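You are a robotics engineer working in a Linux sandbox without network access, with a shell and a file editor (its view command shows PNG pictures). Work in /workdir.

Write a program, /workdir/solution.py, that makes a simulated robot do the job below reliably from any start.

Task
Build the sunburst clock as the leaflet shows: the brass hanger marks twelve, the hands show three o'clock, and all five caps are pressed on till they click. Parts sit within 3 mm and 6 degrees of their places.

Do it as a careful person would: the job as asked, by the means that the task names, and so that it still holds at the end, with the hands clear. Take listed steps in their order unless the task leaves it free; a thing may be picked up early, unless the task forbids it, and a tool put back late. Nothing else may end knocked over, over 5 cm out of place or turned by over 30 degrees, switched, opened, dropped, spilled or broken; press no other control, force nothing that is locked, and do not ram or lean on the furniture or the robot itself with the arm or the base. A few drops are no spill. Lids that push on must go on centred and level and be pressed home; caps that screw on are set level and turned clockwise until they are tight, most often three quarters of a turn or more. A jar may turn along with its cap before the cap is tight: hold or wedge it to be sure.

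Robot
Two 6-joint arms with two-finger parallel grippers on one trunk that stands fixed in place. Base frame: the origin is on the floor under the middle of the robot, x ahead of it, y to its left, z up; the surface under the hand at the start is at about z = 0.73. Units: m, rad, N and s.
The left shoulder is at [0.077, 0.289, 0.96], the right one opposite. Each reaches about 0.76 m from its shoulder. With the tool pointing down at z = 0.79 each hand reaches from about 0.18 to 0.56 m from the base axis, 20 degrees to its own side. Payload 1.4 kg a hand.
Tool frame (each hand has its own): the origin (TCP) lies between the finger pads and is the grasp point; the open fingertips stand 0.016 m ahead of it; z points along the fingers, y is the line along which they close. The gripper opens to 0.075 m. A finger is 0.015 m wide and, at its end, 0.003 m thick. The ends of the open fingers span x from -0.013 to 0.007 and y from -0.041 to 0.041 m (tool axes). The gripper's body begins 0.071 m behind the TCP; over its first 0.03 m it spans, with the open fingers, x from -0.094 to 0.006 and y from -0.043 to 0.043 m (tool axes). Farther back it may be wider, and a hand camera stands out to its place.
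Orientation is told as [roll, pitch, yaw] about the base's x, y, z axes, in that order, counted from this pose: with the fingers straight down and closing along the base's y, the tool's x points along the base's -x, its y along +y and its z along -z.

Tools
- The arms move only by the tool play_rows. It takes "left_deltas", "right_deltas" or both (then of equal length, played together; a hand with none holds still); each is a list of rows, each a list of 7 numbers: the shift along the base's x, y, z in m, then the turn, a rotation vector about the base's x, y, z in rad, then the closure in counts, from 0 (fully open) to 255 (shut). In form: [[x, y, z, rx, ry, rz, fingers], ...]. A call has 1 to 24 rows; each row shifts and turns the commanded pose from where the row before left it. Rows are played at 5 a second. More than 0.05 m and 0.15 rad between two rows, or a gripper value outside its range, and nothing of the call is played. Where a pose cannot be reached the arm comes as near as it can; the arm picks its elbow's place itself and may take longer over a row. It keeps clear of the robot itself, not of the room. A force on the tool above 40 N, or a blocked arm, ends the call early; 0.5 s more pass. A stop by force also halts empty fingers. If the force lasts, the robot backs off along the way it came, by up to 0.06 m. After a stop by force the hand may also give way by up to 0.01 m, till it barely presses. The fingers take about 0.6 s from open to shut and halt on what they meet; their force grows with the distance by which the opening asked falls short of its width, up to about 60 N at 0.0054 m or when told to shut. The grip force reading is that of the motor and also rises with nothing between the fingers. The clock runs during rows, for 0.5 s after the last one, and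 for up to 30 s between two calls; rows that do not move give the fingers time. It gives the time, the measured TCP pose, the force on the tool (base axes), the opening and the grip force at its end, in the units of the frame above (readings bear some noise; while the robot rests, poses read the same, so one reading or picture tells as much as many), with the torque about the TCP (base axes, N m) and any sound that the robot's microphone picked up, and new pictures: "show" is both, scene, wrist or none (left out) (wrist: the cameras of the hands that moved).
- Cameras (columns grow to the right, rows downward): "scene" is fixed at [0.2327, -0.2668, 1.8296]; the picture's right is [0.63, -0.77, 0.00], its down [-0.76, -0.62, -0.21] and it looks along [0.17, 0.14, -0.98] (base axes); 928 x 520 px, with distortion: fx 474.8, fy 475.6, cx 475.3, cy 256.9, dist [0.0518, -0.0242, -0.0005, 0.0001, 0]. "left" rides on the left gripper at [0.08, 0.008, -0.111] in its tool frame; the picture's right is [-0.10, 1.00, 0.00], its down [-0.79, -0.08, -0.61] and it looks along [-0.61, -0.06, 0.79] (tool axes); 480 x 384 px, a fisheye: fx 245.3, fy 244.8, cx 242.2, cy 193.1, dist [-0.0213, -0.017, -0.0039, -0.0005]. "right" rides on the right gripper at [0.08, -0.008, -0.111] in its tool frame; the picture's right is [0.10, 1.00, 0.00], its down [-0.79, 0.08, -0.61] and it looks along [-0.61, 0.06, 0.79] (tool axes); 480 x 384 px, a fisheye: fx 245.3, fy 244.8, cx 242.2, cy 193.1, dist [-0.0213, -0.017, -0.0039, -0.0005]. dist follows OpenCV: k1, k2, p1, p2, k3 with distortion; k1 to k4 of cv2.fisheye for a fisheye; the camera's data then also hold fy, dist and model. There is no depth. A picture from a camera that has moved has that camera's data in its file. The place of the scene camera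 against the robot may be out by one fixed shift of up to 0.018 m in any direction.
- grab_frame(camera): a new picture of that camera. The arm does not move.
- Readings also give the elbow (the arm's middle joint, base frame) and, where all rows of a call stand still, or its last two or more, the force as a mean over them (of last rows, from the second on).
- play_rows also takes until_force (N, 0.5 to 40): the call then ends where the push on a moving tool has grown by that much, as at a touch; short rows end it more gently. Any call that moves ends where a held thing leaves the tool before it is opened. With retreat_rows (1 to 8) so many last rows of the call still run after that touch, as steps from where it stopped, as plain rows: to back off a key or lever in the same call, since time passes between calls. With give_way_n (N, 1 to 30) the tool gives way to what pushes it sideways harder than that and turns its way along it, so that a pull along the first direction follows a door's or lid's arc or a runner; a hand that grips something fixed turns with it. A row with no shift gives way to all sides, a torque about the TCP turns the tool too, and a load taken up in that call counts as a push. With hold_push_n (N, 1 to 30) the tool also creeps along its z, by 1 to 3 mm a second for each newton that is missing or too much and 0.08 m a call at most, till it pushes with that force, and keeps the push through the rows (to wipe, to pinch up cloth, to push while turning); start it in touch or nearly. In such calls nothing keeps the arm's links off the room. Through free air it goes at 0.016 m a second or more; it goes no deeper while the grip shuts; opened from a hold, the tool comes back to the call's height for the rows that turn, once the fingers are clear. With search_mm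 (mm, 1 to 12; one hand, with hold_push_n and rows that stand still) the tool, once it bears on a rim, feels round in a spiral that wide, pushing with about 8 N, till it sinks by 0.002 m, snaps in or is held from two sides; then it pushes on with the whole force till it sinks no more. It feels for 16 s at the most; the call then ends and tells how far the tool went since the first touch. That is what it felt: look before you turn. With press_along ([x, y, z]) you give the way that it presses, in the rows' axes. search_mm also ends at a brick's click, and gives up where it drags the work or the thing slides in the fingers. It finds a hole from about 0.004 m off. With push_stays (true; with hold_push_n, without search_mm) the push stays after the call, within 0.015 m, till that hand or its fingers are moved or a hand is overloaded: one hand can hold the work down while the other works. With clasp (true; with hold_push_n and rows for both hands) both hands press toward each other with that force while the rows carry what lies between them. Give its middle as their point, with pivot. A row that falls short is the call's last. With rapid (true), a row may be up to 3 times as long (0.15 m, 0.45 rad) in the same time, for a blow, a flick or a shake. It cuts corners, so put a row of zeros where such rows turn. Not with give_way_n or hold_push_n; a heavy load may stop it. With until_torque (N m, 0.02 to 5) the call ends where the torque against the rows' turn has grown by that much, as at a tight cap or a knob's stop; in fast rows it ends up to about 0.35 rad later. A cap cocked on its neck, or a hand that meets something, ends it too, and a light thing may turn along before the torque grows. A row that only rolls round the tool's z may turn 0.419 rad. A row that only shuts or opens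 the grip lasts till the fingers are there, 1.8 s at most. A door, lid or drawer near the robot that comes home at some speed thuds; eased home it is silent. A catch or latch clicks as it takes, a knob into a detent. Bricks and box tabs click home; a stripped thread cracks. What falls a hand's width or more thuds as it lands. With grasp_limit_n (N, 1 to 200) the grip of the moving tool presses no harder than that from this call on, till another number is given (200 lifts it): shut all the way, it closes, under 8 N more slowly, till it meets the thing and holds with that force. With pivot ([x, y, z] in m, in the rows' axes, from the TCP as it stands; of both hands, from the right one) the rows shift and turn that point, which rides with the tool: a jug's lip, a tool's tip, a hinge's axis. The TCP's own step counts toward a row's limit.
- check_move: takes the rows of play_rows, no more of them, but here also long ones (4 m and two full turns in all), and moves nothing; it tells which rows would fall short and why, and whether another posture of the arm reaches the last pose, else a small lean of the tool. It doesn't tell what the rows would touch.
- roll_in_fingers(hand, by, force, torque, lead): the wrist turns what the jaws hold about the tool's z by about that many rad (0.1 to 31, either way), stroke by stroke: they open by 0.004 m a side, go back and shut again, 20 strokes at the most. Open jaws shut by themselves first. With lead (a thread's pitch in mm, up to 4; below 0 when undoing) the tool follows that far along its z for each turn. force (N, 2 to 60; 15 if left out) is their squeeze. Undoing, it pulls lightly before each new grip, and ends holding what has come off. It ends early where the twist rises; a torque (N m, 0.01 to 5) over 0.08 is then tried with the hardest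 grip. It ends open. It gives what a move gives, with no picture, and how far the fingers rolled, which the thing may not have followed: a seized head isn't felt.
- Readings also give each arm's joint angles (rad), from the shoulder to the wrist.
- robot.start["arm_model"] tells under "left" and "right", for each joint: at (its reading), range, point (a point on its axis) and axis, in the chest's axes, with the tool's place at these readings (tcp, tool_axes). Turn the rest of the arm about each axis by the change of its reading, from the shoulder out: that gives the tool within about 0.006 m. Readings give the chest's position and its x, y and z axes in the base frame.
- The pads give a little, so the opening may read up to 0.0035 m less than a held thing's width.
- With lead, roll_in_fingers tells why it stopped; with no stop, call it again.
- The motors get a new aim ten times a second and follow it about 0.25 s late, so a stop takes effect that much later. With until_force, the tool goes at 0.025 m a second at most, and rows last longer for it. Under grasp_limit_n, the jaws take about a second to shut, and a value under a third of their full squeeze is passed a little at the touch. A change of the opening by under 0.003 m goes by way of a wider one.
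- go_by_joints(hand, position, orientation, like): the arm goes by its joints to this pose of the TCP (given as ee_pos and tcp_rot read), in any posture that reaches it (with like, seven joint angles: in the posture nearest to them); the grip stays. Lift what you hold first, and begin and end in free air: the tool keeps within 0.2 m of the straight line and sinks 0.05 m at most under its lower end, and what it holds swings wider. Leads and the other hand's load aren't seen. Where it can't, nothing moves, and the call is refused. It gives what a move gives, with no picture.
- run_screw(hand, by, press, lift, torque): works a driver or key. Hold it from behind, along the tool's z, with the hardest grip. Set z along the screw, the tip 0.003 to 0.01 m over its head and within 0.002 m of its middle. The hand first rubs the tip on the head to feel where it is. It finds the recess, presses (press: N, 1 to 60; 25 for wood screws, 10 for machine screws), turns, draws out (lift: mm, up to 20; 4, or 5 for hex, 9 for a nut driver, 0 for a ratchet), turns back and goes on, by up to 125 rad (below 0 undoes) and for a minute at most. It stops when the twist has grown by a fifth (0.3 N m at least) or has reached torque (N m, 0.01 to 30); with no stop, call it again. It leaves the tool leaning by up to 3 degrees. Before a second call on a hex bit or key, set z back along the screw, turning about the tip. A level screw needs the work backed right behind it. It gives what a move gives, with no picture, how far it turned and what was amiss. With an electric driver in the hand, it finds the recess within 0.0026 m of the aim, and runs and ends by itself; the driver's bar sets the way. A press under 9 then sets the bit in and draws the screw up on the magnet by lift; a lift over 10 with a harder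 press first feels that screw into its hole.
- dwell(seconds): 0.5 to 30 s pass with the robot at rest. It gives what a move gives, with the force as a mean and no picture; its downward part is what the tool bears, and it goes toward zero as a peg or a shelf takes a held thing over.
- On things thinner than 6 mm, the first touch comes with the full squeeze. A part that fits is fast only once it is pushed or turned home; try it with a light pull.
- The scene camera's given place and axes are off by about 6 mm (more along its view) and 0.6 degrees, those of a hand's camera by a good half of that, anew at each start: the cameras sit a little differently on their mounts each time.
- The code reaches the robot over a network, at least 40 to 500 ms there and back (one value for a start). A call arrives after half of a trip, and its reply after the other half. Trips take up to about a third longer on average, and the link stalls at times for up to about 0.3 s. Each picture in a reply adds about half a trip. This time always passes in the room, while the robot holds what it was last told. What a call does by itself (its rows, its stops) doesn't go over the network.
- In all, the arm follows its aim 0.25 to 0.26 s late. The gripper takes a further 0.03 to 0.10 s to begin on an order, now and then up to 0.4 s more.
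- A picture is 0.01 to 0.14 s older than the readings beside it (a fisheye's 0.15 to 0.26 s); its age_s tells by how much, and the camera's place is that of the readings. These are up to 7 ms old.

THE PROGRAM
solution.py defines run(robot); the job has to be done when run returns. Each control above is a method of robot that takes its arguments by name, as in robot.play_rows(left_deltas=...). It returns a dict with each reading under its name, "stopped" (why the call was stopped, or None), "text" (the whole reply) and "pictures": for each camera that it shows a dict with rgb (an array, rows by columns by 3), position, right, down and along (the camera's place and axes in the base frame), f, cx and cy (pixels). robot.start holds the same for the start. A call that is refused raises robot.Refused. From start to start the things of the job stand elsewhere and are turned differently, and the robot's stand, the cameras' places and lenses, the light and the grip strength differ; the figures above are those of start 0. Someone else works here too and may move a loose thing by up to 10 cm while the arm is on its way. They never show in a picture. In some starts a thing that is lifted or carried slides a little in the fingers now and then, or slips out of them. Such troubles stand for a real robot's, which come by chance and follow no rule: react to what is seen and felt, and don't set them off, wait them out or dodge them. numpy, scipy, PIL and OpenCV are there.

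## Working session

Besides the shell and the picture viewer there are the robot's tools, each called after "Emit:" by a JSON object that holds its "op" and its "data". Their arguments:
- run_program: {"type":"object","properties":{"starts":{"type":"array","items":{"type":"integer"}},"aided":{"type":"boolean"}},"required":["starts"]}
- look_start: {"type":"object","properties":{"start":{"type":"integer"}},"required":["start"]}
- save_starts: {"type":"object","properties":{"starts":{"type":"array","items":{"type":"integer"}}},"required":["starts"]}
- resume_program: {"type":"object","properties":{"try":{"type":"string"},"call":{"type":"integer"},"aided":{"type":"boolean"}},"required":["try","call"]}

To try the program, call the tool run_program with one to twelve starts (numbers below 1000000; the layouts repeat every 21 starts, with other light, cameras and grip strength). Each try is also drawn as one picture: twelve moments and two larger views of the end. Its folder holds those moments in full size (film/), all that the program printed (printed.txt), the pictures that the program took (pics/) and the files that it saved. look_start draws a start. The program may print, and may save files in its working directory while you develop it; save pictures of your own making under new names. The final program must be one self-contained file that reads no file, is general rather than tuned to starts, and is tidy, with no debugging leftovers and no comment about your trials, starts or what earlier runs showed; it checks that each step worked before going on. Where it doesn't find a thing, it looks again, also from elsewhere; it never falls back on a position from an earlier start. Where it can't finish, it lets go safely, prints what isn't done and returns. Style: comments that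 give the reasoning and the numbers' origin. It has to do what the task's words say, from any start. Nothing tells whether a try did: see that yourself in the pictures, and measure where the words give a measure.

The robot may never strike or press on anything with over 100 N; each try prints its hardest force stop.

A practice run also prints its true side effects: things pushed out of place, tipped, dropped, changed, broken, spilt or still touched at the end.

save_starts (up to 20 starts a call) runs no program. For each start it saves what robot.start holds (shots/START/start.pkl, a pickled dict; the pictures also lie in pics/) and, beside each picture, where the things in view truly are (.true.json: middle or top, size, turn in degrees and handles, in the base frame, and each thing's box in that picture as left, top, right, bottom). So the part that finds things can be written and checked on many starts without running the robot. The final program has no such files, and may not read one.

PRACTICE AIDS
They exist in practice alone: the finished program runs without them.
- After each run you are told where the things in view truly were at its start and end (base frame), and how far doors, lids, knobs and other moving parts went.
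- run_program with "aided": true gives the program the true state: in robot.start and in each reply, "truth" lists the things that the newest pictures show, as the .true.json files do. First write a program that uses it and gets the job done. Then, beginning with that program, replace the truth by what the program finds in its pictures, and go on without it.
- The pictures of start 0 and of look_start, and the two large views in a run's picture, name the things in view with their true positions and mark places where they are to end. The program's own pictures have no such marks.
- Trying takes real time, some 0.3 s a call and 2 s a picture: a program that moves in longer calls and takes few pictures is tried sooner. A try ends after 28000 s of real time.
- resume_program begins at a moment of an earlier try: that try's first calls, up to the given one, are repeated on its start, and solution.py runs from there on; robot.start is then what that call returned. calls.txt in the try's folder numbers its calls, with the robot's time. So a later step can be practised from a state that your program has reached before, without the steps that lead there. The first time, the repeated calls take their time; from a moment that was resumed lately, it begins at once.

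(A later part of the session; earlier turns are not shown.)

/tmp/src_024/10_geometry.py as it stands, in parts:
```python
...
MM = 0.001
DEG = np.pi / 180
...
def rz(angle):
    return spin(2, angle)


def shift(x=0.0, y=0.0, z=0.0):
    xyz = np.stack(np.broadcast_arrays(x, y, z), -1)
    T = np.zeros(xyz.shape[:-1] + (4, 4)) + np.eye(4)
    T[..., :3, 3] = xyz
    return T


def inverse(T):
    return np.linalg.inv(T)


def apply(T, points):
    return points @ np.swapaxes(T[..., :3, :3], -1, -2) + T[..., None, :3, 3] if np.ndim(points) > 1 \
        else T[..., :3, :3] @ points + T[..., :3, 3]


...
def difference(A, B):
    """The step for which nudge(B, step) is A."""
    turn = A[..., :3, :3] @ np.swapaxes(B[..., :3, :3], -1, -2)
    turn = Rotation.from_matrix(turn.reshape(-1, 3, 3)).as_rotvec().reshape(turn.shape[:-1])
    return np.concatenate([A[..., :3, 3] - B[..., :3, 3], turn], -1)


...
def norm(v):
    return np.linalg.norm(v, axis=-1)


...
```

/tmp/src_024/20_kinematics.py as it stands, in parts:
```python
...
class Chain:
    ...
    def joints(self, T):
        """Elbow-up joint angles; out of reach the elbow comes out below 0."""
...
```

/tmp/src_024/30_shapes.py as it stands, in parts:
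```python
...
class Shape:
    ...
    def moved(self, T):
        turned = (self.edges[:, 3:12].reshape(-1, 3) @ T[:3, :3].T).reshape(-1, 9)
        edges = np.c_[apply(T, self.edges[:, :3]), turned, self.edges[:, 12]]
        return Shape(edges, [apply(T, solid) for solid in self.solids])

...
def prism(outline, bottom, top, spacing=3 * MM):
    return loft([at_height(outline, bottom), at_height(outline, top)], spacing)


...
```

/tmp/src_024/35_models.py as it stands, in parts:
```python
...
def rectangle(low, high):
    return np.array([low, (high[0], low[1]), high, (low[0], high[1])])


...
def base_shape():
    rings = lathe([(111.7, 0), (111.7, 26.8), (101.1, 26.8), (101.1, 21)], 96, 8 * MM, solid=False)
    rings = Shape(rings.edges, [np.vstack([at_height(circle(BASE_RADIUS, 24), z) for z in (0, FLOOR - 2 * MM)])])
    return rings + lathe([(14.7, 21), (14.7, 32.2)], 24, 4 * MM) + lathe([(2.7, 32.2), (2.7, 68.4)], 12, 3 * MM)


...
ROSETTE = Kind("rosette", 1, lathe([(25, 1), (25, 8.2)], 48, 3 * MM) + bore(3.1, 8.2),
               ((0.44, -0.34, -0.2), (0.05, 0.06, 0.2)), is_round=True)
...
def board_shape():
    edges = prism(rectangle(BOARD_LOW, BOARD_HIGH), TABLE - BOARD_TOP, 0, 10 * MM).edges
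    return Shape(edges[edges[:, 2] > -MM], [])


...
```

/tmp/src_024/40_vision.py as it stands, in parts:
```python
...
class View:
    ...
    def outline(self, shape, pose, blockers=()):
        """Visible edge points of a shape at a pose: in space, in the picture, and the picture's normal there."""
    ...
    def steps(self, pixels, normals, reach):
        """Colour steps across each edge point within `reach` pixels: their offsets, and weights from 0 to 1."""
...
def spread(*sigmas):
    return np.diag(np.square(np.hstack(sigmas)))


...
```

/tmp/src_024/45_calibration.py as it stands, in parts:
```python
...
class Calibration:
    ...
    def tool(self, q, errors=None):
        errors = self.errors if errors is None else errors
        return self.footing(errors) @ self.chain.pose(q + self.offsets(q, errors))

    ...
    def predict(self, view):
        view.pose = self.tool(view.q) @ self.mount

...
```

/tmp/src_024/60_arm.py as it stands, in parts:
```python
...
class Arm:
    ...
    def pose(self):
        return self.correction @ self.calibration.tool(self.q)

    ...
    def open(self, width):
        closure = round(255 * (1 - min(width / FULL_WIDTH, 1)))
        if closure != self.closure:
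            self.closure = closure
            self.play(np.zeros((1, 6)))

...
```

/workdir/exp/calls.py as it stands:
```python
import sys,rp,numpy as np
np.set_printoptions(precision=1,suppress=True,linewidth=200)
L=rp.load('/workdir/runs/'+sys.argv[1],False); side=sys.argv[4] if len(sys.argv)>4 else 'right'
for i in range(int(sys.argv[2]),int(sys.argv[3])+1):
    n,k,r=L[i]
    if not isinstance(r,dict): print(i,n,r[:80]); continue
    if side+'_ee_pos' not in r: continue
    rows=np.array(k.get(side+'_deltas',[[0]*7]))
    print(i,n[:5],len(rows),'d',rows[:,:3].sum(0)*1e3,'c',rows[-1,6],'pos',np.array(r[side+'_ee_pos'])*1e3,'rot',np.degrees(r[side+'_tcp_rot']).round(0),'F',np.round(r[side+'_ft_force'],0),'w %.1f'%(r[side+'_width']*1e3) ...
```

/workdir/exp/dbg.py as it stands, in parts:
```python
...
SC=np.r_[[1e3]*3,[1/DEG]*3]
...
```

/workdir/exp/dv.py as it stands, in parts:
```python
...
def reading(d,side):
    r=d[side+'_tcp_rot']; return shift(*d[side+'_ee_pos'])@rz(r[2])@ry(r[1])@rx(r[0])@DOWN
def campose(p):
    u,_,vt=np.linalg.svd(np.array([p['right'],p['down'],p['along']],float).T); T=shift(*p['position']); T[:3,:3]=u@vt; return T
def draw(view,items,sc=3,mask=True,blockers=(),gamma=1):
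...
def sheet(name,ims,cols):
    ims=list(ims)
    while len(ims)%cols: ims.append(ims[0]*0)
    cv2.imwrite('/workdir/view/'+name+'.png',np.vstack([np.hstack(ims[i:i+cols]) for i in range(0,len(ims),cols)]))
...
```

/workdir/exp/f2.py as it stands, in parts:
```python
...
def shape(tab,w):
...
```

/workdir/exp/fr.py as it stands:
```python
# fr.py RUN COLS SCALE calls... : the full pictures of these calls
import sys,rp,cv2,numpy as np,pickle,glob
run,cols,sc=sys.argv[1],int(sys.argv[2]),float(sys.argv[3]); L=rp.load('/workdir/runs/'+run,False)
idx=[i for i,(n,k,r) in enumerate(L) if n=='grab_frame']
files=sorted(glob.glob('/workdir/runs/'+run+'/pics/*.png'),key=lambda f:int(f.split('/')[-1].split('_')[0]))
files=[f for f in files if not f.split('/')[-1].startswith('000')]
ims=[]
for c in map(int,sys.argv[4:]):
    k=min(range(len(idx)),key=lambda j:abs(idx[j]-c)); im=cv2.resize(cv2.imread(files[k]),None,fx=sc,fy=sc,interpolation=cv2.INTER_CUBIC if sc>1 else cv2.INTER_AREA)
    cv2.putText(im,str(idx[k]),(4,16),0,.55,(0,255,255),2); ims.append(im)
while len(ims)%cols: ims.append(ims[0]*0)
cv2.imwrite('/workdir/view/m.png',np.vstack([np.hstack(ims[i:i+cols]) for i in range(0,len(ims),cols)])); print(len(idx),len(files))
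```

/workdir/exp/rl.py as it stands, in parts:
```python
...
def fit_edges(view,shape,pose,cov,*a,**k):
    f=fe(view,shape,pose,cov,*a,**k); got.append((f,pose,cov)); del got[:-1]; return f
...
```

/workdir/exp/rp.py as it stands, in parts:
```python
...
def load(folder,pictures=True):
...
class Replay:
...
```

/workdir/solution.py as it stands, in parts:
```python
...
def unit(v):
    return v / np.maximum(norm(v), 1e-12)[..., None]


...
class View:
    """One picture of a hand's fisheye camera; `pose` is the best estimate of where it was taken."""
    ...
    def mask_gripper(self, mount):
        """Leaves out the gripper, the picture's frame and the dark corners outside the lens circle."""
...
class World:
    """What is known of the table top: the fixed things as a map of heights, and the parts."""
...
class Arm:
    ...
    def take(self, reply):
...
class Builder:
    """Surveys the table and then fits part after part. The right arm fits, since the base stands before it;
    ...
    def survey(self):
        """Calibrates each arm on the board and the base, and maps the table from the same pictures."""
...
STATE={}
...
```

View /workdir/view/m.png

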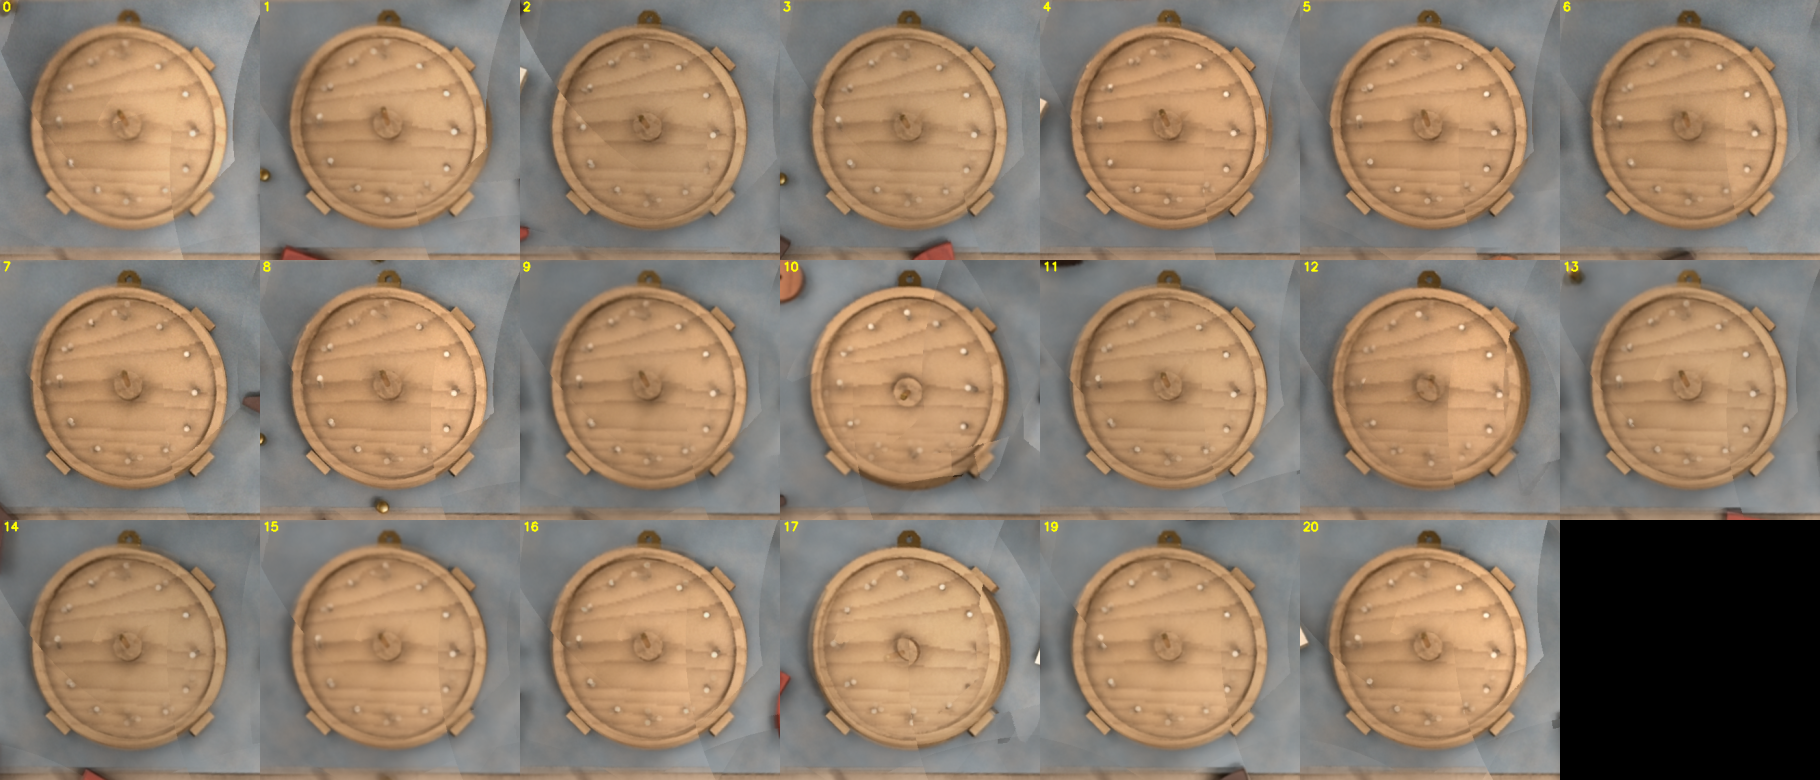

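```bash
cd /workdir/exp; cat > cl2.py <<'E'
from dv import *
import glob
runs=sorted((os.path.basename(f)[:-4] for f in glob.glob('/tmp/sv/*.pkl')),key=lambda r:int(r.split('start')[1])%21)[::5]
data=[pickle.load(open(f'/tmp/sv/{r}.pkl','rb')) for r in runs]
LMK=board_shape()+base_shape()
def score(x,angles=(45,135,225,315),out=None):
    tot=0;n=0
    for board,views,_ in data:
        for a in angles:
            sh=prism(rectangle((x[0]*MM,-x[2]*MM),(x[1]*MM,x[2]*MM)),0,x[3]*MM,2*MM).moved(rz((a+x[4])*DEG))
            for v in views:
                if norm(v.pose[:3,3]-apply(board@rz(a*DEG),np.array([.118,0,0])))>.3: continue
                p,px,nr=v.outline(sh,board,[(LMK,board)])
                if len(p)<8: continue
                o,w=v.steps(px,nr,3); tot+=(w*np.exp(-.5*(o/.7)**2)).sum(); n+=len(p)
    return tot/max(n,1)
x=np.array([112.5,122.5,15,10,0.]); best=score(x)
for st in (1,.5):
    ch=True
    while ch:
        ch=False
        for i in range(5):
            for s in (st,-st):
                y=x.copy(); y[i]+=s*(.5 if i==4 else 1); sc=score(y)
                if sc>best: best,x,ch=sc,y,True
    print(x,best,flush=True)
print([round(score(x,(a,)),2) for a in (45,135,225,315)])
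E
time OMP_NUM_THREADS=1 python3 cl2.py; cat ../src/60_arm.py
```

```text
[113.5 122.5  16.    7.    0. ] 0.7604098567021155
[113.5 122.5  16.    7.5   0. ] 0.7636427138933283
[np.float64(0.44), np.float64(0.8), np.float64(0.81), np.float64(0.71)]


# ---------------------------------------------------------------- moving an arm

FULL_WIDTH = 75 * MM
TIP = shift(MM, 0, FINGER_TIP)  # the middle of the fingertips in the tool's frame


class Trouble(Exception):
    """A step didn't work; the job goes on from a fresh look."""


class Arm:
    """One arm. Poses are true ones, as far as the calibration knows them; `q` are joint angles as read."""

    # A joint only starts once its command leads it by this much, so every move is commanded that much further.
    STICTION = np.array([0.25, 0.8, 0.5, 0.35, 0.3, 0.4]) * DEG
    # Half the play between each motor, where the angle is read, and its link.
    BACKLASH = np.array([0.165, 0.03, 0.02, 0.04, 0.06, 0.03]) * DEG
    STIFFNESS = np.array([75, 75, 70, 12, 9, 9])  # N m / rad, from pressing on the board

    def __init__(self, robot, side):
        self.robot, self.side = robot, side
        self.chain = Chain(robot.start, side)
        self.q, self.snapped = None, False
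        self.take(robot.start)
        picture = robot.start["pictures"][side]
        camera = shift(*picture["position"])
        camera[:3, :3] = Rotation.from_matrix(np.c_[picture["right"], picture["down"], picture["along"]]).as_matrix()
        self.calibration = Calibration(self.chain, inverse(self.reading) @ camera)
        self.command, self.strain, self.closure, self.white = None, np.zeros(6), 0, 1
        self.forget_place()

    def forget_place(self):
        self.correction = np.eye(4)  # what the last picture adds to the calibration near this place
        self.leads = np.outer((-1, 1), self.STICTION)  # backwards and forwards; they change with the posture

    def take(self, reply):
        roll, pitch, yaw = reply[self.side + "_tcp_rot"]
        self.reading = shift(*reply[self.side + "_ee_pos"]) @ rz(yaw) @ ry(pitch) @ rx(roll) @ DOWN
        motors = self.chain.joints(self.reading)
        self.q = motors if self.q is None else np.clip(self.q, motors - self.BACKLASH, motors + self.BACKLASH)
        self.width = reply[self.side + "_width"]
        self.reply = reply
        # A cap snaps as it goes home and pops as it comes off.
        sounds = str(reply.get("heard"))
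        home, off = max(sounds.rfind("snap"), sounds.rfind("click")), sounds.rfind("pop")
        self.snapped = self.snapped if home == off else home > off

    @property
    def pose(self):
        return self.correction @ self.calibration.tool(self.q)

    def joints(self, T):
        return self.calibration.joints(inverse(self.correction) @ T)

    def play(self, rows, **options):
        """Plays steps of the commanded pose with the present closure."""
        # A row may be 0.05 m and 0.15 rad long at most.
        pieces = (np.maximum(norm(rows[:, :3]) / 0.049, norm(rows[:, 3:]) / 0.149) + 1).astype(int)
        # The robot keeps four decimals of a row; what is rounded off goes into the next one, or the command would drift.
        rows = np.diff(np.cumsum(np.repeat(rows / pieces[:, None], pieces, 0), 0).round(4), axis=0, prepend=0)
        rows = np.c_[rows, np.full(len(rows), self.closure)]
        for first in range(0, len(rows), 24):
            self.take(self.robot.play_rows(**{self.side + "_deltas": rows[first:first + 24].tolist()}, **options))
            if self.reply["stopped"] or "out of reach" in self.reply["text"]:
                self.command, self.strain = None, np.zeros(6)
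                raise Trouble(f"the {self.side} arm stopped: {self.reply['stopped'] or 'out of reach'}")
            for row in rows[first:first + 24] if self.command is not None else ():
                self.command = nudge(self.command, row[:6])

    def regain_command(self):
        """After a stop the commanded pose is unknown; a move by joints to where the tool is sets it anew."""
        if self.command is None:
            # With the elbow nearly straight such a move may end centimetres off, so the tool is lifted and drawn in first.
            if self.q[2] < 0.6:
                inward = unit(self.chain.root[:2] - self.reading[:2, 3])
                with suppress(Trouble):
                    self.play(np.c_[np.outer((0, 0, 1, 1, 1), inward), np.ones(5) / 2, np.zeros((5, 3))] * 0.012)
            self.command = self.reading
            turn = Rotation.from_matrix((self.reading @ inverse(DOWN))[:3, :3]).as_euler("xyz")
            with suppress(self.robot.Refused):
                self.take(self.robot.go_by_joints(hand=self.side, position=self.reading[:3, 3].tolist(), orientation=turn.tolist(),
                                                  like=list(self.reply[self.side + "_joint angles"])))
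                if self.reply["stopped"]:
                    self.command = self.reading

    def commands_along(self, path, speed):
        """Joint commands that carry the joints along a dense path, easing in and out, with the lead that stiction needs."""
        poses = self.chain.pose(path)
        steps = difference(poses[1:], poses[:-1])
        # A radian counts as 0.2 m, which makes the row's two limits come at about the same speed.
        length = np.r_[0, np.cumsum(np.maximum(norm(steps[:, :3]), 0.2 * norm(steps[:, 3:])) + 1e-9)]
        count = int(np.ceil(5 * length[-1] / speed)) + (2 if length[-1] > 4 * MM else 0)
        pace = np.minimum(np.minimum(np.arange(count) + 1, count - np.arange(count)), 3)
        places = length[-1] * np.cumsum(pace) / pace.sum()
        now, before = (np.stack([np.interp(at, length, joint) for joint in path.T], -1) for at in (places, places - 0.02))
        return now + self.lead(np.clip((now - before) / (0.04 * DEG), -1, 1))

    def lead(self, way):
        """How far each joint's command has to be ahead of its link to go backwards (-1), stay (0) or go forwards (1)."""
        return self.leads.mean(0) + way * ((self.leads[1] - self.leads[0]) / 2 + self.BACKLASH)

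    def send(self, commands):
        poses = np.concatenate([[self.reading if self.command is None else self.command], self.chain.pose(commands)])
        self.play(difference(poses[1:], poses[:-1]))

    def follow(self, *paths, speed=0.14):
        """Goes along joint paths, one after the other."""
        commands = np.vstack([self.commands_along(path, speed) for path in paths])
        self.send(np.vstack([commands, commands[-1]]))

    def jacobian(self, q):
        """The fingertips' shift and turn per radian, a row for each joint."""
        return difference(self.calibration.tool(q + 1e-6 * np.eye(6)) @ TIP, self.calibration.tool(q) @ TIP) * 1e6

    def line(self, start, end):
        """The joint path on which the fingertips go straight."""
        step = difference(end @ TIP, start @ TIP)
        return self.joints(np.array([nudge(start @ TIP, part * step) for part in np.linspace(0, 1, 16)]) @ inverse(TIP))

    def move(self, target, speed=0.06, force=(0, 0, 0)):
        """Goes straight to a pose. To push with a force there, each joint is commanded on by its torque over its stiffness."""
        path = self.line(self.pose, target)
        if norm(difference(self.correction @ self.calibration.tool(path[-1]), target)[:3]) > 8 * MM or self.chain.margin(path[-1]) < -0.3:
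            raise Trouble(f"the {self.side} arm can't get there")
        before, self.strain = self.strain, self.jacobian(path[-1])[:, :3] @ force / self.STIFFNESS
        self.follow(path + np.linspace(before, self.strain, len(path)), speed=speed)

    def miss(self, target):
        return difference(target @ TIP, self.pose @ TIP)[:3]

    def step(self, target, in_free_air=True):
        """A move of millimetres. Each joint that moves lands about 0.1 degrees off, so as few are moved as will do,
        with a degree of turn counted like a millimetre. In free air their leads are learnt from where they land."""
        weights = np.repeat([1 / MM, 1 / DEG], 3)
        jacobian, error = self.jacobian(self.q) * weights, difference(target @ TIP, self.pose @ TIP) * weights
        chosen = np.array(list(product((0, 1), repeat=6)))[1:]
        turns = chosen * (np.linalg.pinv(jacobian.T * chosen[:, None]) @ error)
        turn = turns[np.argmin(norm(turns @ jacobian - error) ** 2 + chosen @ (0.1 * DEG * norm(jacobian)) ** 2)]
        if abs(turn).max() > 4 * DEG:
            return self.move(target, 0.04)
        way, aim, motors = np.sign(turn), self.q + turn, self.chain.joints(self.reading)
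        first = motors + self.lead(way) - way * (self.BACKLASH + 0.15 * DEG)
        last = np.where(way, aim + self.lead(way), first)
        self.strain = np.zeros(6)
        # At the end the leads are taken back, so that the joints rest in the middle of their stiction.
        self.send(np.vstack([np.linspace(first, last, 4), last, last, last - self.lead(way) + self.lead(0) + way * self.BACKLASH]))
        if in_free_air:
            stuck = abs(self.chain.joints(self.reading) - motors) < 0.05 * DEG
            short = np.where(stuck, way * np.maximum(abs(turn), 0.15 * DEG), 0.5 * (aim - self.q)).clip(-0.25 * DEG, 0.25 * DEG)
            self.leads += short * abs(way) * (0.7 + 0.3 * np.outer((-1, 1), way))
            self.leads = self.leads.clip(*(np.outer((-1, 1), self.STICTION) + limit * DEG for limit in (-0.6, 0.6)))

    def settle(self, target, across, up, tries=4):
        """Steps on till the fingertips are near enough across and in height."""
        for left in range(tries, -1, -1):
            miss = self.miss(target)
            trace("      miss", miss * 1e3)  #DBG
            if norm(miss[:2]) < across and abs(miss[2]) < up:
                return True
            if left:
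                self.step(target)
        return False

    def raised(self, T, z):
        """The pose T lifted to the height z, and drawn towards the shoulder as far as the arm's reach asks."""
        inward = np.arange(0, 0.15, 0.003)[:, None] * unit(self.chain.root[:2] - T[:2, 3])
        poses = shift(*inward.T, max(z - T[2, 3], 0)) @ T
        return poses[np.argmax(np.minimum(self.chain.margin(self.joints(poses)), 0.015))]

    def open(self, width):
        closure = round(255 * (1 - min(width / FULL_WIDTH, 1)))
        if closure != self.closure:
            self.closure = closure
            self.play(np.zeros((1, 6)))

    def grip(self, force, least_width=0.0):
        # The leads are taken back first, or the joints would creep on by millimetres as the fingers shake them.
        self.send(self.chain.joints(self.reading)[None] + self.lead(0))
        self.closure = round(255 * (1 - least_width / FULL_WIDTH))
        self.play(np.zeros((2, 6)), grasp_limit_n=force)

    def holds(self, width):
        """True if the fingers have halted on something that may be a part of this width."""
        return self.width > max(0.45 * width, FULL_WIDTH * (1 - self.closure / 255) + MM)

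    def photograph(self):
        view = View(self.robot.grab_frame(camera=self.side)["pictures"][self.side], self.q, self.width)
        view.mask_gripper(self.calibration.mount)
        self.calibration.predict(view)
        view.white = self.white
        return view
real	0m5.754s
user	0m5.640s
sys	0m0.108s
```

```bash
cd /workdir/exp; OMP_NUM_THREADS=1 python3 calls.py 024_start211 712 726 right; cat > ag.py <<'E'
import rp,sys,numpy as np
L=rp.load('/workdir/runs/024_start211',False)
for c in (715,716,717,718,767,768,769,770):
    n,k,r=L[c]; print(c,n,r.get('clock'),r.get('right_joint angles'),r.get('right_ee_pos'),r.get('right_ft_force'),[p.get('age_s') for p in r['pictures'].values()], r.get('heard'))
E
python3 ag.py; OMP_NUM_THREADS=1 python3 fr.py 024_start211 2 1.5 714 717
```

```text
712 play_ 2 d [0. 0. 0.] c 142.0 pos [ 369.1 -414.4  758.4] rot [ -4.  -8. -82.] F [ 1. -1.  0.] w 40.6  
713 play_ 5 d [ 4.2 -2.9 24.4] c 142.0 pos [ 368.5 -415.8  778.4] rot [ -4.  -8. -82.] F [ 2. -2. -3.] w 40.6  
715 play_ 24 d [162.2 263.   14.3] c 142.0 pos [ 540.9 -155.6  804.4] rot [ 2. -6. 32.] F [2. 0. 0.] w 40.6  
716 play_ 2 d [ 0.5  0.5 -4.9] c 142.0 pos [ 536.9 -156.4  794.3] rot [ 3. -5. 32.] F [-12.  -3.   0.] w 40.6  
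718 play_ 7 d [2.5 1.2 6. ] c 142.0 pos [ 542.3 -155.4  798.5] rot [ 3. -6. 32.] F [-2. -0.  1.] w 40.6  
719 play_ 7 d [ 0.  -1.7  0.7] c 142.0 pos [ 539.6 -157.2  797.1] rot [ 3. -6. 32.] F [ 8.  2. -0.] w 40.6  
720 play_ 4 d [-0.1  6.5 -1.9] c 142.0 pos [ 540.1 -152.3  798. ] rot [ 3. -6. 32.] F [ 2.  0. -0.] w 40.6  
721 play_ 7 d [-0.9 -4.1 -4.6] c 142.0 pos [ 539.3 -153.5  792.8] rot [ 3. -6. 33.] F [10.  3.  0.] w 40.6  
722 play_ 7 d [ -9.9 -10.6   3.5] c 142.0 pos [ 531.  -160.6  792.6] rot [ 3. -8. 32.] F [-8. -2. -2.] w 40.6  
724 play_ 7 d [ 1.   2.  -3.4] c 142.0 pos [ 528.9 -161.3  792. ] rot [ 3. -6. 32.] F [ 4.  3. -0.] w 40.6  
725 play_ 7 d [ 0.9  0.5 -0.5] c 142.0 pos [ 529.4 -161.1  790.9] rot [ 3. -6. 32.] F [-10.  -2.  -0.] w 40.6  
726 play_ 7 d [0.5 0.4 0.3] c 142.0 pos [ 530.1 -159.4  792. ] rot [ 3. -6. 32.] F [ 2.  0. -1.] w 40.6  
715 play_rows 1358.8 [0.291, 1.241, 0.0, 0.56, 1.248, 1.503, -0.264] [0.5409, -0.1556, 0.8044] [1.9, 0.1, 0.4] [] None
716 play_rows 1360.5 [0.293, 1.253, 0.0, 0.576, 1.239, 1.503, -0.265] [0.5369, -0.1564, 0.7943] [-11.7, -2.6, 0.2] [] None
717 grab_frame None None None None [0.175] None
718 play_rows 1364.4 [0.29, 1.257, 0.0, 0.552, 1.239, 1.492, -0.274] [0.5423, -0.1554, 0.7985] [-2.0, -0.5, 0.6] [] None
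767 play_rows 1449.6 [0.3, 1.281, 0.0, 0.489, 1.319, 1.525, -0.253] [0.5342, -0.1571, 0.8036] [2.0, -0.4, 0.1] [] None
768 play_rows 1451.8 [0.302, 1.278, 0.0, 0.531, 1.251, 1.527, -0.253] [0.5406, -0.1546, 0.7933] [10.5, 3.4, 0.3] [] None
769 grab_frame None None None None [0.161] None
770 play_rows 1453.7 [0.291, 1.389, 0.0, 0.346, 1.398, 1.501, -0.262] [0.5296, -0.1587, 0.7855] [-6.8, -1.0, 0.5] [] None
192 192
```

View /workdir/view/m.png

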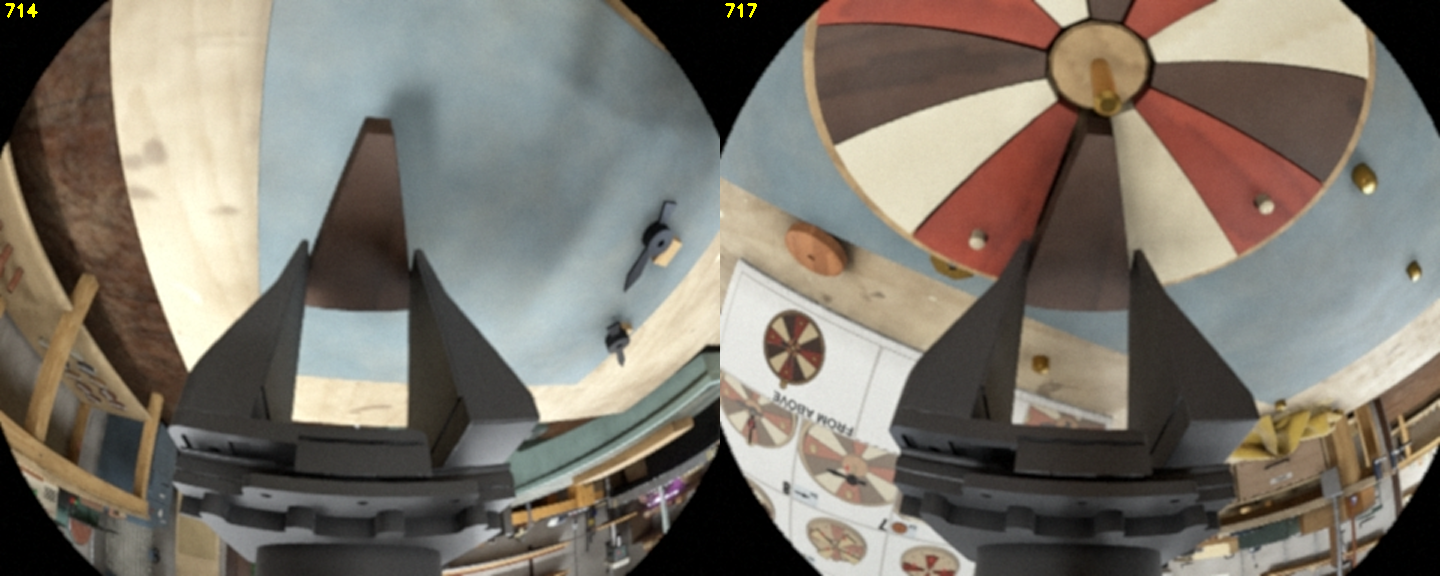

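```bash
cd /workdir/exp; ls /tmp/st | grep 211; cat > ro.py <<'E'
from dv import *
import glob,sys
for f in sorted(glob.glob('/tmp/st/024_start211_*.pkl')):
    B,view,blockers=pickle.load(open(f,'rb')); W=B.world; arm=B.active; cal=arm.calibration; cal.predict(view); P=view.pose.copy()
    T=cal.tool(view.q)
    best=max((fit_edges(view,W.landmarks,shift(x,y)@W.board,spread([3*MM]*2,2*MM,[.3*DEG]*3),blockers) for x in np.arange(-15,16,5)*MM for y in np.arange(-15,16,5)*MM),key=lambda f:f.support)
    ros=[p for p in W.parts if p.kind is ROSETTE][0]
    r=max((fit_edges(view,ROSETTE.shape,shift(x,y)@ros.pose,spread([3*MM]*2,.5*MM,[.3*DEG]*3)) for x in np.arange(-20,21,5)*MM for y in np.arange(-20,21,5)*MM),key=lambda f:f.support)
    print(f[-7:-4],'q2 %.2f'%view.q[2],'board',(difference(best.pose,W.board)*SC).round(1),'%.2f'%best.support,'| rosette',(difference(r.pose,ros.pose)*SC)[:3].round(1),'%.2f'%r.support,r.count)
E
OMP_NUM_THREADS=1 python3 ro.py
```

```text
024_start211_616.pkl
024_start211_637.pkl
024_start211_682.pkl
024_start211_714.pkl
024_start211_717.pkl
024_start211_723.pkl
024_start211_750.pkl
024_start211_769.pklTraceback (most recent call last):
  File "/workdir/exp/ro.py", line 7, in <module>
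    ros=[p for p in W.parts if p.kind is ROSETTE][0]
        ~~~~~~~~~~~~~~~~~~~~~~~~~~~~~~~~~~~~~~~~~^^^
IndexError: list index out of range
```

```bash
cd /workdir/exp; grep -n "rosette" ../runs/024_start211/log.txt | head; sed -i 's/ros=\[p for p in W.parts if p.kind is ROSETTE\]\[0\]/ros=[p for p in W.parts+W.former if p.kind.name=="rosette"][0]/' ro.py; OMP_NUM_THREADS=1 python3 ro.py
```

```text
35:46|82    match rosette [ 646. -276.] 0.9
36:46|82    match rosette [ 660. -276.] 0.38
37:46|82    match rosette [ 646. -290.] 0.34
38:46|82    match rosette [ 646. -262.] 0.32
39:46|82    match rosette [ 632. -276.] 0.32
102:46|82    found rosette [ 648.9 -275.6  738. ] 0.56 False
106:46|82    found rosette [ 655.1 -274.9  733.4] 0.43 True
107:46|82    found rosette [ 648.2 -275.8  738.9] 0.4 True
110:46|82    found rosette [ 647.8 -274.9  739. ] 0.37 True
122:46|82    found rosette [ 647.3 -286.   738.9] 0.2 True
616 q2 0.63 board [1.8 0.6 0.9 0.2 0.  0.1] 0.59 | rosette [2.5 0.5 0.1] 0.69 35
637 q2 0.73 board [ 2.1  4.8  0.4 -0.  -0.   0. ] 0.66 | rosette [ 1.5 -1.  -0. ] 0.61 20
682 q2 0.41 board [ 5.9 -4.4 -1.   0.1  0.1  0.1] 0.70 | rosette [ 4.8 -4.8 -0.5] 0.41 23
714 q2 1.73 board [-0.4 -1.3  0.2 -0.  -0.2 -0. ] 0.76 | rosette [-20. -20.   0.] 0.00 0
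717 q2 0.33 board [10.   2.1  1.1 -0.3  0.6 -0.1] 0.48 | rosette [10.4  1.5 -0.3] 0.62 87
723 q2 0.63 board [ 5.6  2.   1.8 -0.  -0.1 -0.1] 0.55 | rosette [8.4 1.4 0.8] 0.55 86
750 q2 1.72 board [ 0.2 -1.   1.4  0.2 -0.1  0. ] 0.70 | rosette [-20. -20.   0.] 0.00 0
769 q2 0.29 board [15.1  5.2  3.3 -0.   0.3 -0.1] 0.44 | rosette [18.1  4.   0.7] 0.57 87
```

```bash
cd /workdir/exp; cat > ag.py <<'E'
from dv import *
import glob
for run in ['024_start211','024_start214','024_start210']:
    L=rp.load('/workdir/runs/'+run,False); st=L[0][2]; mounts={s:inverse(reading(st,s))@campose(st['pictures'][s]) for s in ('left','right')}
    last=st; out=[]
    for c,(n,k,r) in enumerate(L):
        if not isinstance(r,dict) or c==0: continue
        if n=='grab_frame':
            s=k['camera']; d=difference(campose(r['pictures'][s]),reading(last,s)@mounts[s])*SC
            out.append((norm(d[:3]),c,d,last[s+'_joint angles'][3]))
        else: last=r
    a=np.array([o[0] for o in out]); print(run,np.percentile(a,[50,75,90,95,99]))
    for o in sorted(out,key=lambda o:-o[0])[:8]: print('  ',o[1],o[2].round(1),o[3])
    print([ (o[1],o[2].round(1)) for o in out if o[1] in (682,717,723,769)] if '211' in run else '')
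E
OMP_NUM_THREADS=1 python3 ag.py; cat ../src/20_kinematics.py
```

```text
024_start211 [0.61 0.77 0.98 1.24 1.86]
   723 [-1.9 -0.5  1.8 -0.3  0.8 -0.1] 0.874
   769 [ 1.4  0.3  2.   0.2 -0.9 -0. ] 0.531
   717 [ 0.8  0.8  1.4  0.1 -0.4  0. ] 0.576
   675 [ 0.5 -1.7 -0.1 -0.   0.1 -0.3] 0.766
   574 [ 0.7  0.5  1.4 -0.1 -0.1  0.1] 0.857
   697 [ 0.7  0.3  1.2 -0.   0.  -0. ] 0.864
   496 [-0.2 -1.3 -0.5 -0.   0.1 -0.1] 1.539
   441 [-0.5  1.3 -0.2  0.   0.   0.1] 0.686
[(682, array([ 0.9, -0.2,  1. ,  0. , -0.1, -0.1])), (717, array([ 0.8,  0.8,  1.4,  0.1, -0.4,  0. ])), (723, array([-1.9, -0.5,  1.8, -0.3,  0.8, -0.1])), (769, array([ 1.4,  0.3,  2. ,  0.2, -0.9, -0. ]))]
024_start214 [0.52 0.7  0.85 0.96 1.14]
   1112 [-0.9  1.   0.3  0.1  0.  -0.1] 1.696
   908 [-0.3  1.2  0.3  0.  -0.1  0.1] 1.491
   480 [ 0.1  1.1  0.5 -0.  -0.1  0.1] 1.11
   236 [ 0.5 -0.9  0.4 -0.  -0.1 -0.1] 1.775
   1238 [-0.5  0.9 -0.4 -0.1 -0.  -0.1] 1.424
   890 [ 0.5  1.   0.2  0.  -0.   0.1] 1.482
   82 [ 0.5 -1.   0.1 -0.1  0.  -0. ] 1.347
   463 [ 0.6 -0.9  0.2 -0.1 -0.1 -0. ] 1.234

024_start210 [0.55 0.75 0.97 1.07 1.62]
   523 [-1.4 -0.5 -1.2 -0.1  0.4  0.1] 0.946
   744 [-1.3  0.8 -1.1  0.   0.1  0.2] 1.145
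   757 [-0.6  1.4  0.1  0.1 -0.1  0.2] 1.145
   739 [-0.5  1.  -0.2  0.1 -0.   0. ] 1.145
   117 [ 0.3  1.1 -0.1 -0.1 -0.1  0. ] 1.012
   456 [ 1.1  0.3  0.  -0.1  0.1  0. ] 1.686
   815 [ 1.1 -0.   0.2 -0.1  0.1 -0. ] 1.37
   19 [ 0.   1.  -0.2 -0.1 -0.   0.1] 1.454



# ---------------------------------------------------------------- kinematics

class Chain:
    """Closed-form kinematics of one arm, with its sizes taken from robot.start["arm_model"].

    Joints: azimuth, shoulder, elbow (0 when stretched), wrist pitch, wrist side, roll.
    """

    def __init__(self, start, side):
        model = start["arm_model"][side]
        real = [0, 1, 3, 4, 5, 6]
        point = np.array(model["point"])[real] + start["chest position"]
        axis = np.array(model["axis"])[real]
        tool = shift(*(np.array(model["tcp"]) + start["chest position"]))
        tool[:3, :3] = np.array(model["tool_axes"]).T
        # The side and roll axes cross in the wrist's middle.
        wrist = point[5] + axis[5] * ((point[4] - point[5]) @ axis[5])
        self.root = np.r_[point[0, :2], point[1, 2]]
        self.offset = norm(point[1] - self.root)
        self.links = norm(np.diff([point[1], point[2], point[3], wrist], axis=0))
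        self.tcp = -apply(inverse(tool), wrist)
        at = self.joints(tool)
        spare = np.array(model["range"])[real] - np.array(model["at"])[real, None]
        half = np.diff(spare)[:, 0] / 2
        self.low = np.r_[-2.0, at[1], 0.0, at[3], -half[4:]] + spare[:, 0] * [0, 1, 0, 1, 0, 0]
        self.high = np.r_[2.0, at[1:4] + spare[1:4, 1], half[4:]]

    def pose(self, q):
        q = np.moveaxis(q, -1, 0)
        T = shift(*self.root) @ rz(q[0]) @ shift(self.offset)
        for angle, length in zip(q[1:4], self.links):
            T = T @ ry(angle) @ shift(z=length)
        return T @ rx(q[4]) @ rz(q[5]) @ shift(*self.tcp)

    def joints(self, T):
        """Elbow-up joint angles; out of reach the elbow comes out below 0."""
        wrist = apply(T, -self.tcp) - self.root
        azimuth = np.arctan2(wrist[..., 1], wrist[..., 0])
        R = rz(-azimuth) @ T
        pitch = np.arctan2(R[..., 0, 2], R[..., 2, 2]) % (2 * np.pi)
        a, b, c = self.links
        r = np.hypot(wrist[..., 0], wrist[..., 1]) - self.offset - c * np.sin(pitch)
        z = wrist[..., 2] - c * np.cos(pitch)
        cosine = (r * r + z * z - a * a - b * b) / (2 * a * b)
        elbow = np.where(cosine > 1, 1 - cosine, np.arccos(np.clip(cosine, -1, 1)))
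        shoulder = np.arctan2(r, z) - np.arctan2(b * np.sin(elbow), a + b * np.cos(elbow))
        return np.stack([azimuth, shoulder, elbow, pitch - shoulder - elbow,
                         -np.arcsin(np.clip(R[..., 1, 2], -1, 1)), np.arctan2(R[..., 1, 0], R[..., 1, 1])], -1)

    def margin(self, q):
        """Least distance of a joint from its limits; the elbow is kept a further 0.2 rad off the stretched arm."""
        return np.minimum(q - self.low - [0, 0, 0.2, 0, 0, 0], self.high - q).min(-1)
```

```bash
cd /workdir/exp; cat > ro.py <<'E'
from dv import *
import glob,sys
ims=[]
for f in sorted(glob.glob('/tmp/st/024_start211_*.pkl')):
    B,view,blockers=pickle.load(open(f,'rb')); W=B.world; arm=B.active; cal=arm.calibration; cal.predict(view); P=view.pose.copy()
    T=cal.tool(view.q)
    extra=W.landmarks
    for p in W.parts:
        if p.fitted: extra=extra+p.kind.shape.moved(inverse(W.board)@p.pose)
    fits=[fit_edges(view,extra,shift(x,y)@W.board,spread([4*MM]*2,4*MM,[1.5*DEG]*3),blockers) for x in np.arange(-15,16,5)*MM for y in np.arange(-5,6,5)*MM]
    best=max(fits,key=lambda f:f.support)
    true=W.board@inverse(best.pose)@T
    dq=(cal.joints(true)-view.q)/DEG
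    print(f[-7:-4],view.q.round(2),'tool',(difference(true,T)*SC).round(1),'%.2f'%best.support,best.count,'dq',dq.round(1), 'err',(cal.errors[3:]/DEG).round(1) if '717' in f else '')
    if f[-7:-4] in ('717','769'): ims.append(draw(view,[(extra,best.pose)],2,False,blockers))
sheet('m',ims,2)
E
OMP_NUM_THREADS=1 python3 ro.py
```

```text
616 [ 0.01  1.13  0.63  1.56 -0.05  1.01] tool [-2.4 -0.8 -0.8 -0.1 -0.2 -0.2] 0.51 744 dq [-0.1 -1.1  2.3 -1.4  0.1  0.1] err 
637 [-0.23  1.21  0.73  0.71 -0.04  1.47] tool [-2.3 -4.5  1.1  0.2 -0.3  0.1] 0.68 15 dq [-0.6 -0.6  1.1 -0.7 -0.6 -0.5] err 
682 [-0.1   1.36  0.41  0.78  0.42  0.41] tool [-6.2  4.2  1.7 -0.2 -0.2 -0.2] 0.70 34 dq [ 0.4 -3.3  6.4 -3.2  0.6  0.4] err 
714 [-0.39  0.54  1.73  0.86  0.17  1.04] tool [ 0.6  1.2  0.2  0.   0.2 -0. ] 0.76 50 dq [ 0.2  0.1 -0.3  0.4  0.1  0.3] err 
717 [ 0.29  1.26  0.33  1.48 -0.07 -0.26] tool [-10.9  -2.6  -0.1   0.3  -0.5   0.2] 0.50 751 dq [ 0.  -6.7 13.3 -7.1 -0.1 -0.2] err [ 0.1 -0.2  0.7 -6.3 -0.2  2.5  0.   1.6  0.2 -0.2 -0.2 -0.1]
723 [ 0.29  1.11  0.63  1.28 -0.09 -0.28] tool [-5.6 -2.3 -1.7 -0.   0.3  0.1] 0.51 739 dq [-0.1 -1.5  3.4 -1.5 -0.1 -0.2] err 
750 [-0.31  0.54  1.72  0.92  0.13  1.18] tool [ 0.2  1.1  0.  -0.2  0.3  0. ] 0.63 168 dq [ 0.3  0.2 -0.3  0.4  0.3  0.3] err 
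769 [ 0.3   1.28  0.29  1.49 -0.04 -0.25] tool [-15.5  -5.4  -2.8   0.   -0.2   0.2] 0.47 799 dq [-0.  -8.4 17.3 -9.   0.  -0.2] err 
```

View /workdir/view/m.png

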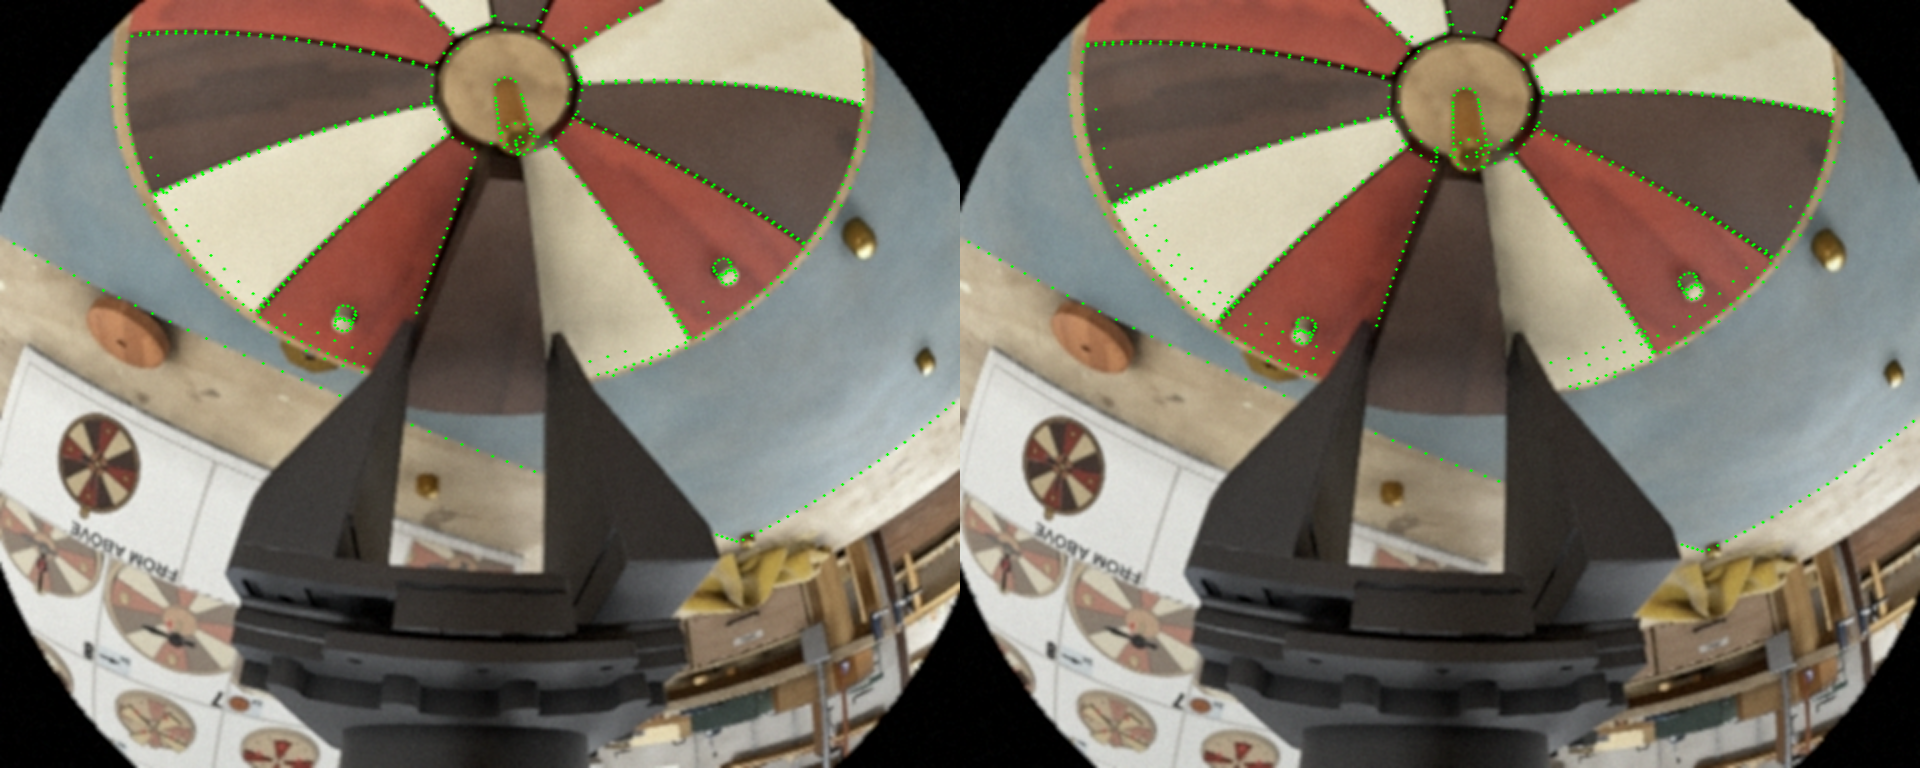

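```bash
cd /workdir/exp; cat > sg.py <<'E'
# radial innovation against the elbow angle
from dv import *
import solution as S, multiprocessing as mp, glob
cv2.setNumThreads(1)
def one(run):
    R=rp.Replay('/workdir/runs/'+run); S.STATE['robot']=R; S.trace=lambda *a:0; S.snap=lambda *a:0
    B=S.Builder(R); S.World.search=lambda *a,**k:0
    B.survey(); W=B.world; out=[]; arms={a.side:a for a in B.arms}; E={s:a.calibration.errors.copy() for s,a in arms.items()}
    for c in range(R.calls+1,len(R.L)):
        n,k,r=R.L[c]
        if not isinstance(r,dict): continue
        if n!='grab_frame':
            for a in B.arms: a.take(r)
            continue
        a=arms[k['camera']]; cal=a.calibration
        v=View(r['pictures'][a.side],a.q,a.width); v.mask_gripper(cal.mount); cal.predict(v); T=cal.tool(v.q)
        rad=unit(T[:2,3]-a.chain.root[:2])
        starts=[0] if a.q[2]>.8 else [-5,0,5,10,15]
        best=max((fit_edges(v,W.landmarks,shift(*s*MM*rad)@W.board,spread([2.5*MM]*3,[.3*DEG]*3),[(W.landmarks,W.board)]) for s in starts),key=lambda f:f.support)
        if best.support>.33 and best.count>30 and np.sqrt(rad@best.covariance[:2,:2]@rad)<1.2*MM:
            d=difference(W.board@inverse(best.pose)@T,T); out.append((c,a.side,v.q.copy(),d,rad,best.support,best.count,T))
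    return run,E,out
if __name__=='__main__':
    runs=[os.path.basename(f) for f in sorted(glob.glob('/workdir/runs/024_*'))]
    with mp.Pool(2) as P: res=P.map(one,runs,1)
    pickle.dump(res,open('/tmp/sg.pkl','wb'))
    for run,E,out in res:
        print(run,(E['right'][:3]*1e3).round(),(E['right'][3:9]/DEG).round(1))
        for lo,hi in ((0,.35),(.35,.45),(.45,.55),(.55,.7),(.7,.9),(.9,1.2),(1.2,3)):
            x=[d[:2]@rad*1e3 for c,s,q,d,rad,*_ in out if s=='right' and lo<q[2]<=hi]
            if x: print('   %.2f: n%d %.1f'%(hi,len(x),np.median(x)),end='')
        print()
E
time OMP_NUM_THREADS=1 python3 sg.py
```

```text
024_start210 [ 5. -2.  0.] [-0.3  0.5  0.8  0.5 -3.   1.8]
   0.70: n2 0.3   0.90: n7 -1.3   1.20: n41 -1.0   3.00: n34 -0.8
024_start211 [-23.  -1.   7.] [ 0.1 -0.3  1.1 -7.  -0.3  2.5]
   0.45: n1 0.5   0.55: n1 -11.4   0.70: n6 -4.7   0.90: n6 -3.3   1.20: n11 -1.6   3.00: n44 -0.5
024_start212 [19. 13. -4.] [-0.5  0.   0.9  4.   1.2 -2.2]
   0.45: n2 -3.4   0.55: n2 -3.4   0.70: n11 -4.6   0.90: n5 -3.5   1.20: n33 -1.3   3.00: n44 -2.0
024_start213 [13.  9. -2.] [-0.2 -0.   0.9  2.4  1.2 -1.4]
   0.70: n6 -2.8   0.90: n2 -2.1   1.20: n39 -1.4   3.00: n47 -2.0
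024_start214 [-4.  0.  0.] [-0.5  0.4  0.9 -1.1 -1.4  3.4]
   0.35: n2 -0.8   0.45: n2 -4.0   0.70: n5 -0.7   0.90: n5 -1.3   1.20: n48 -0.9   3.00: n59 -0.9
024_start215 [-10.   1.   4.] [ 0.1  0.2  1.  -3.5 -0.   0.9]
   0.55: n2 4.6   0.70: n2 -2.8   0.90: n17 -0.8   1.20: n47 -0.9   3.00: n43 -1.1
024_start216 [-3. 12.  2.] [-0.4  0.1  0.8 -1.6  1.8 -1.8]
   0.45: n2 -2.3   0.55: n3 0.4   0.70: n3 2.3   0.90: n9 -1.9   1.20: n33 -0.8   3.00: n56 -1.4
024_start217 [-12.   8.   4.] [ 0.1  0.7  0.6 -3.7  1.9  0.1]
   0.35: n1 -4.7   0.70: n5 -0.6   0.90: n16 -0.8   1.20: n26 -0.4   3.00: n40 -0.6
024_start218 [-2.  6.  0.] [-0.1  0.3  0.8 -1.   1.5  2.8]
   0.45: n2 -2.2   0.55: n2 -0.0   0.90: n14 -0.4   1.20: n30 -0.9   3.00: n96 -1.5
024_start219 [-4. -1.  2.] [-0.2  0.8  0.7 -1.4 -1.7 -0.8]
   0.35: n1 1.3   0.45: n3 -1.3   0.55: n1 1.4   0.70: n4 0.7   0.90: n11 -0.5   1.20: n35 -0.9   3.00: n62 -1.5
024_start220 [-0. -5.  0.] [ 0.7 -0.4  0.7 -1.7 -1.4  0.7]
   0.35: n1 -0.2   0.70: n9 -0.4   0.90: n14 -1.0   1.20: n24 -1.9   3.00: n58 -1.8
024_start221 [-5.  5.  1.] [-0.2  0.3  0.7 -1.6 -1.3 -3.3]
   0.55: n1 0.0   0.70: n3 -0.3   0.90: n15 -0.9   1.20: n27 -0.9   3.00: n46 -1.7
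real	1m5.055s
user	2m3.214s
sys	0m1.603s
```

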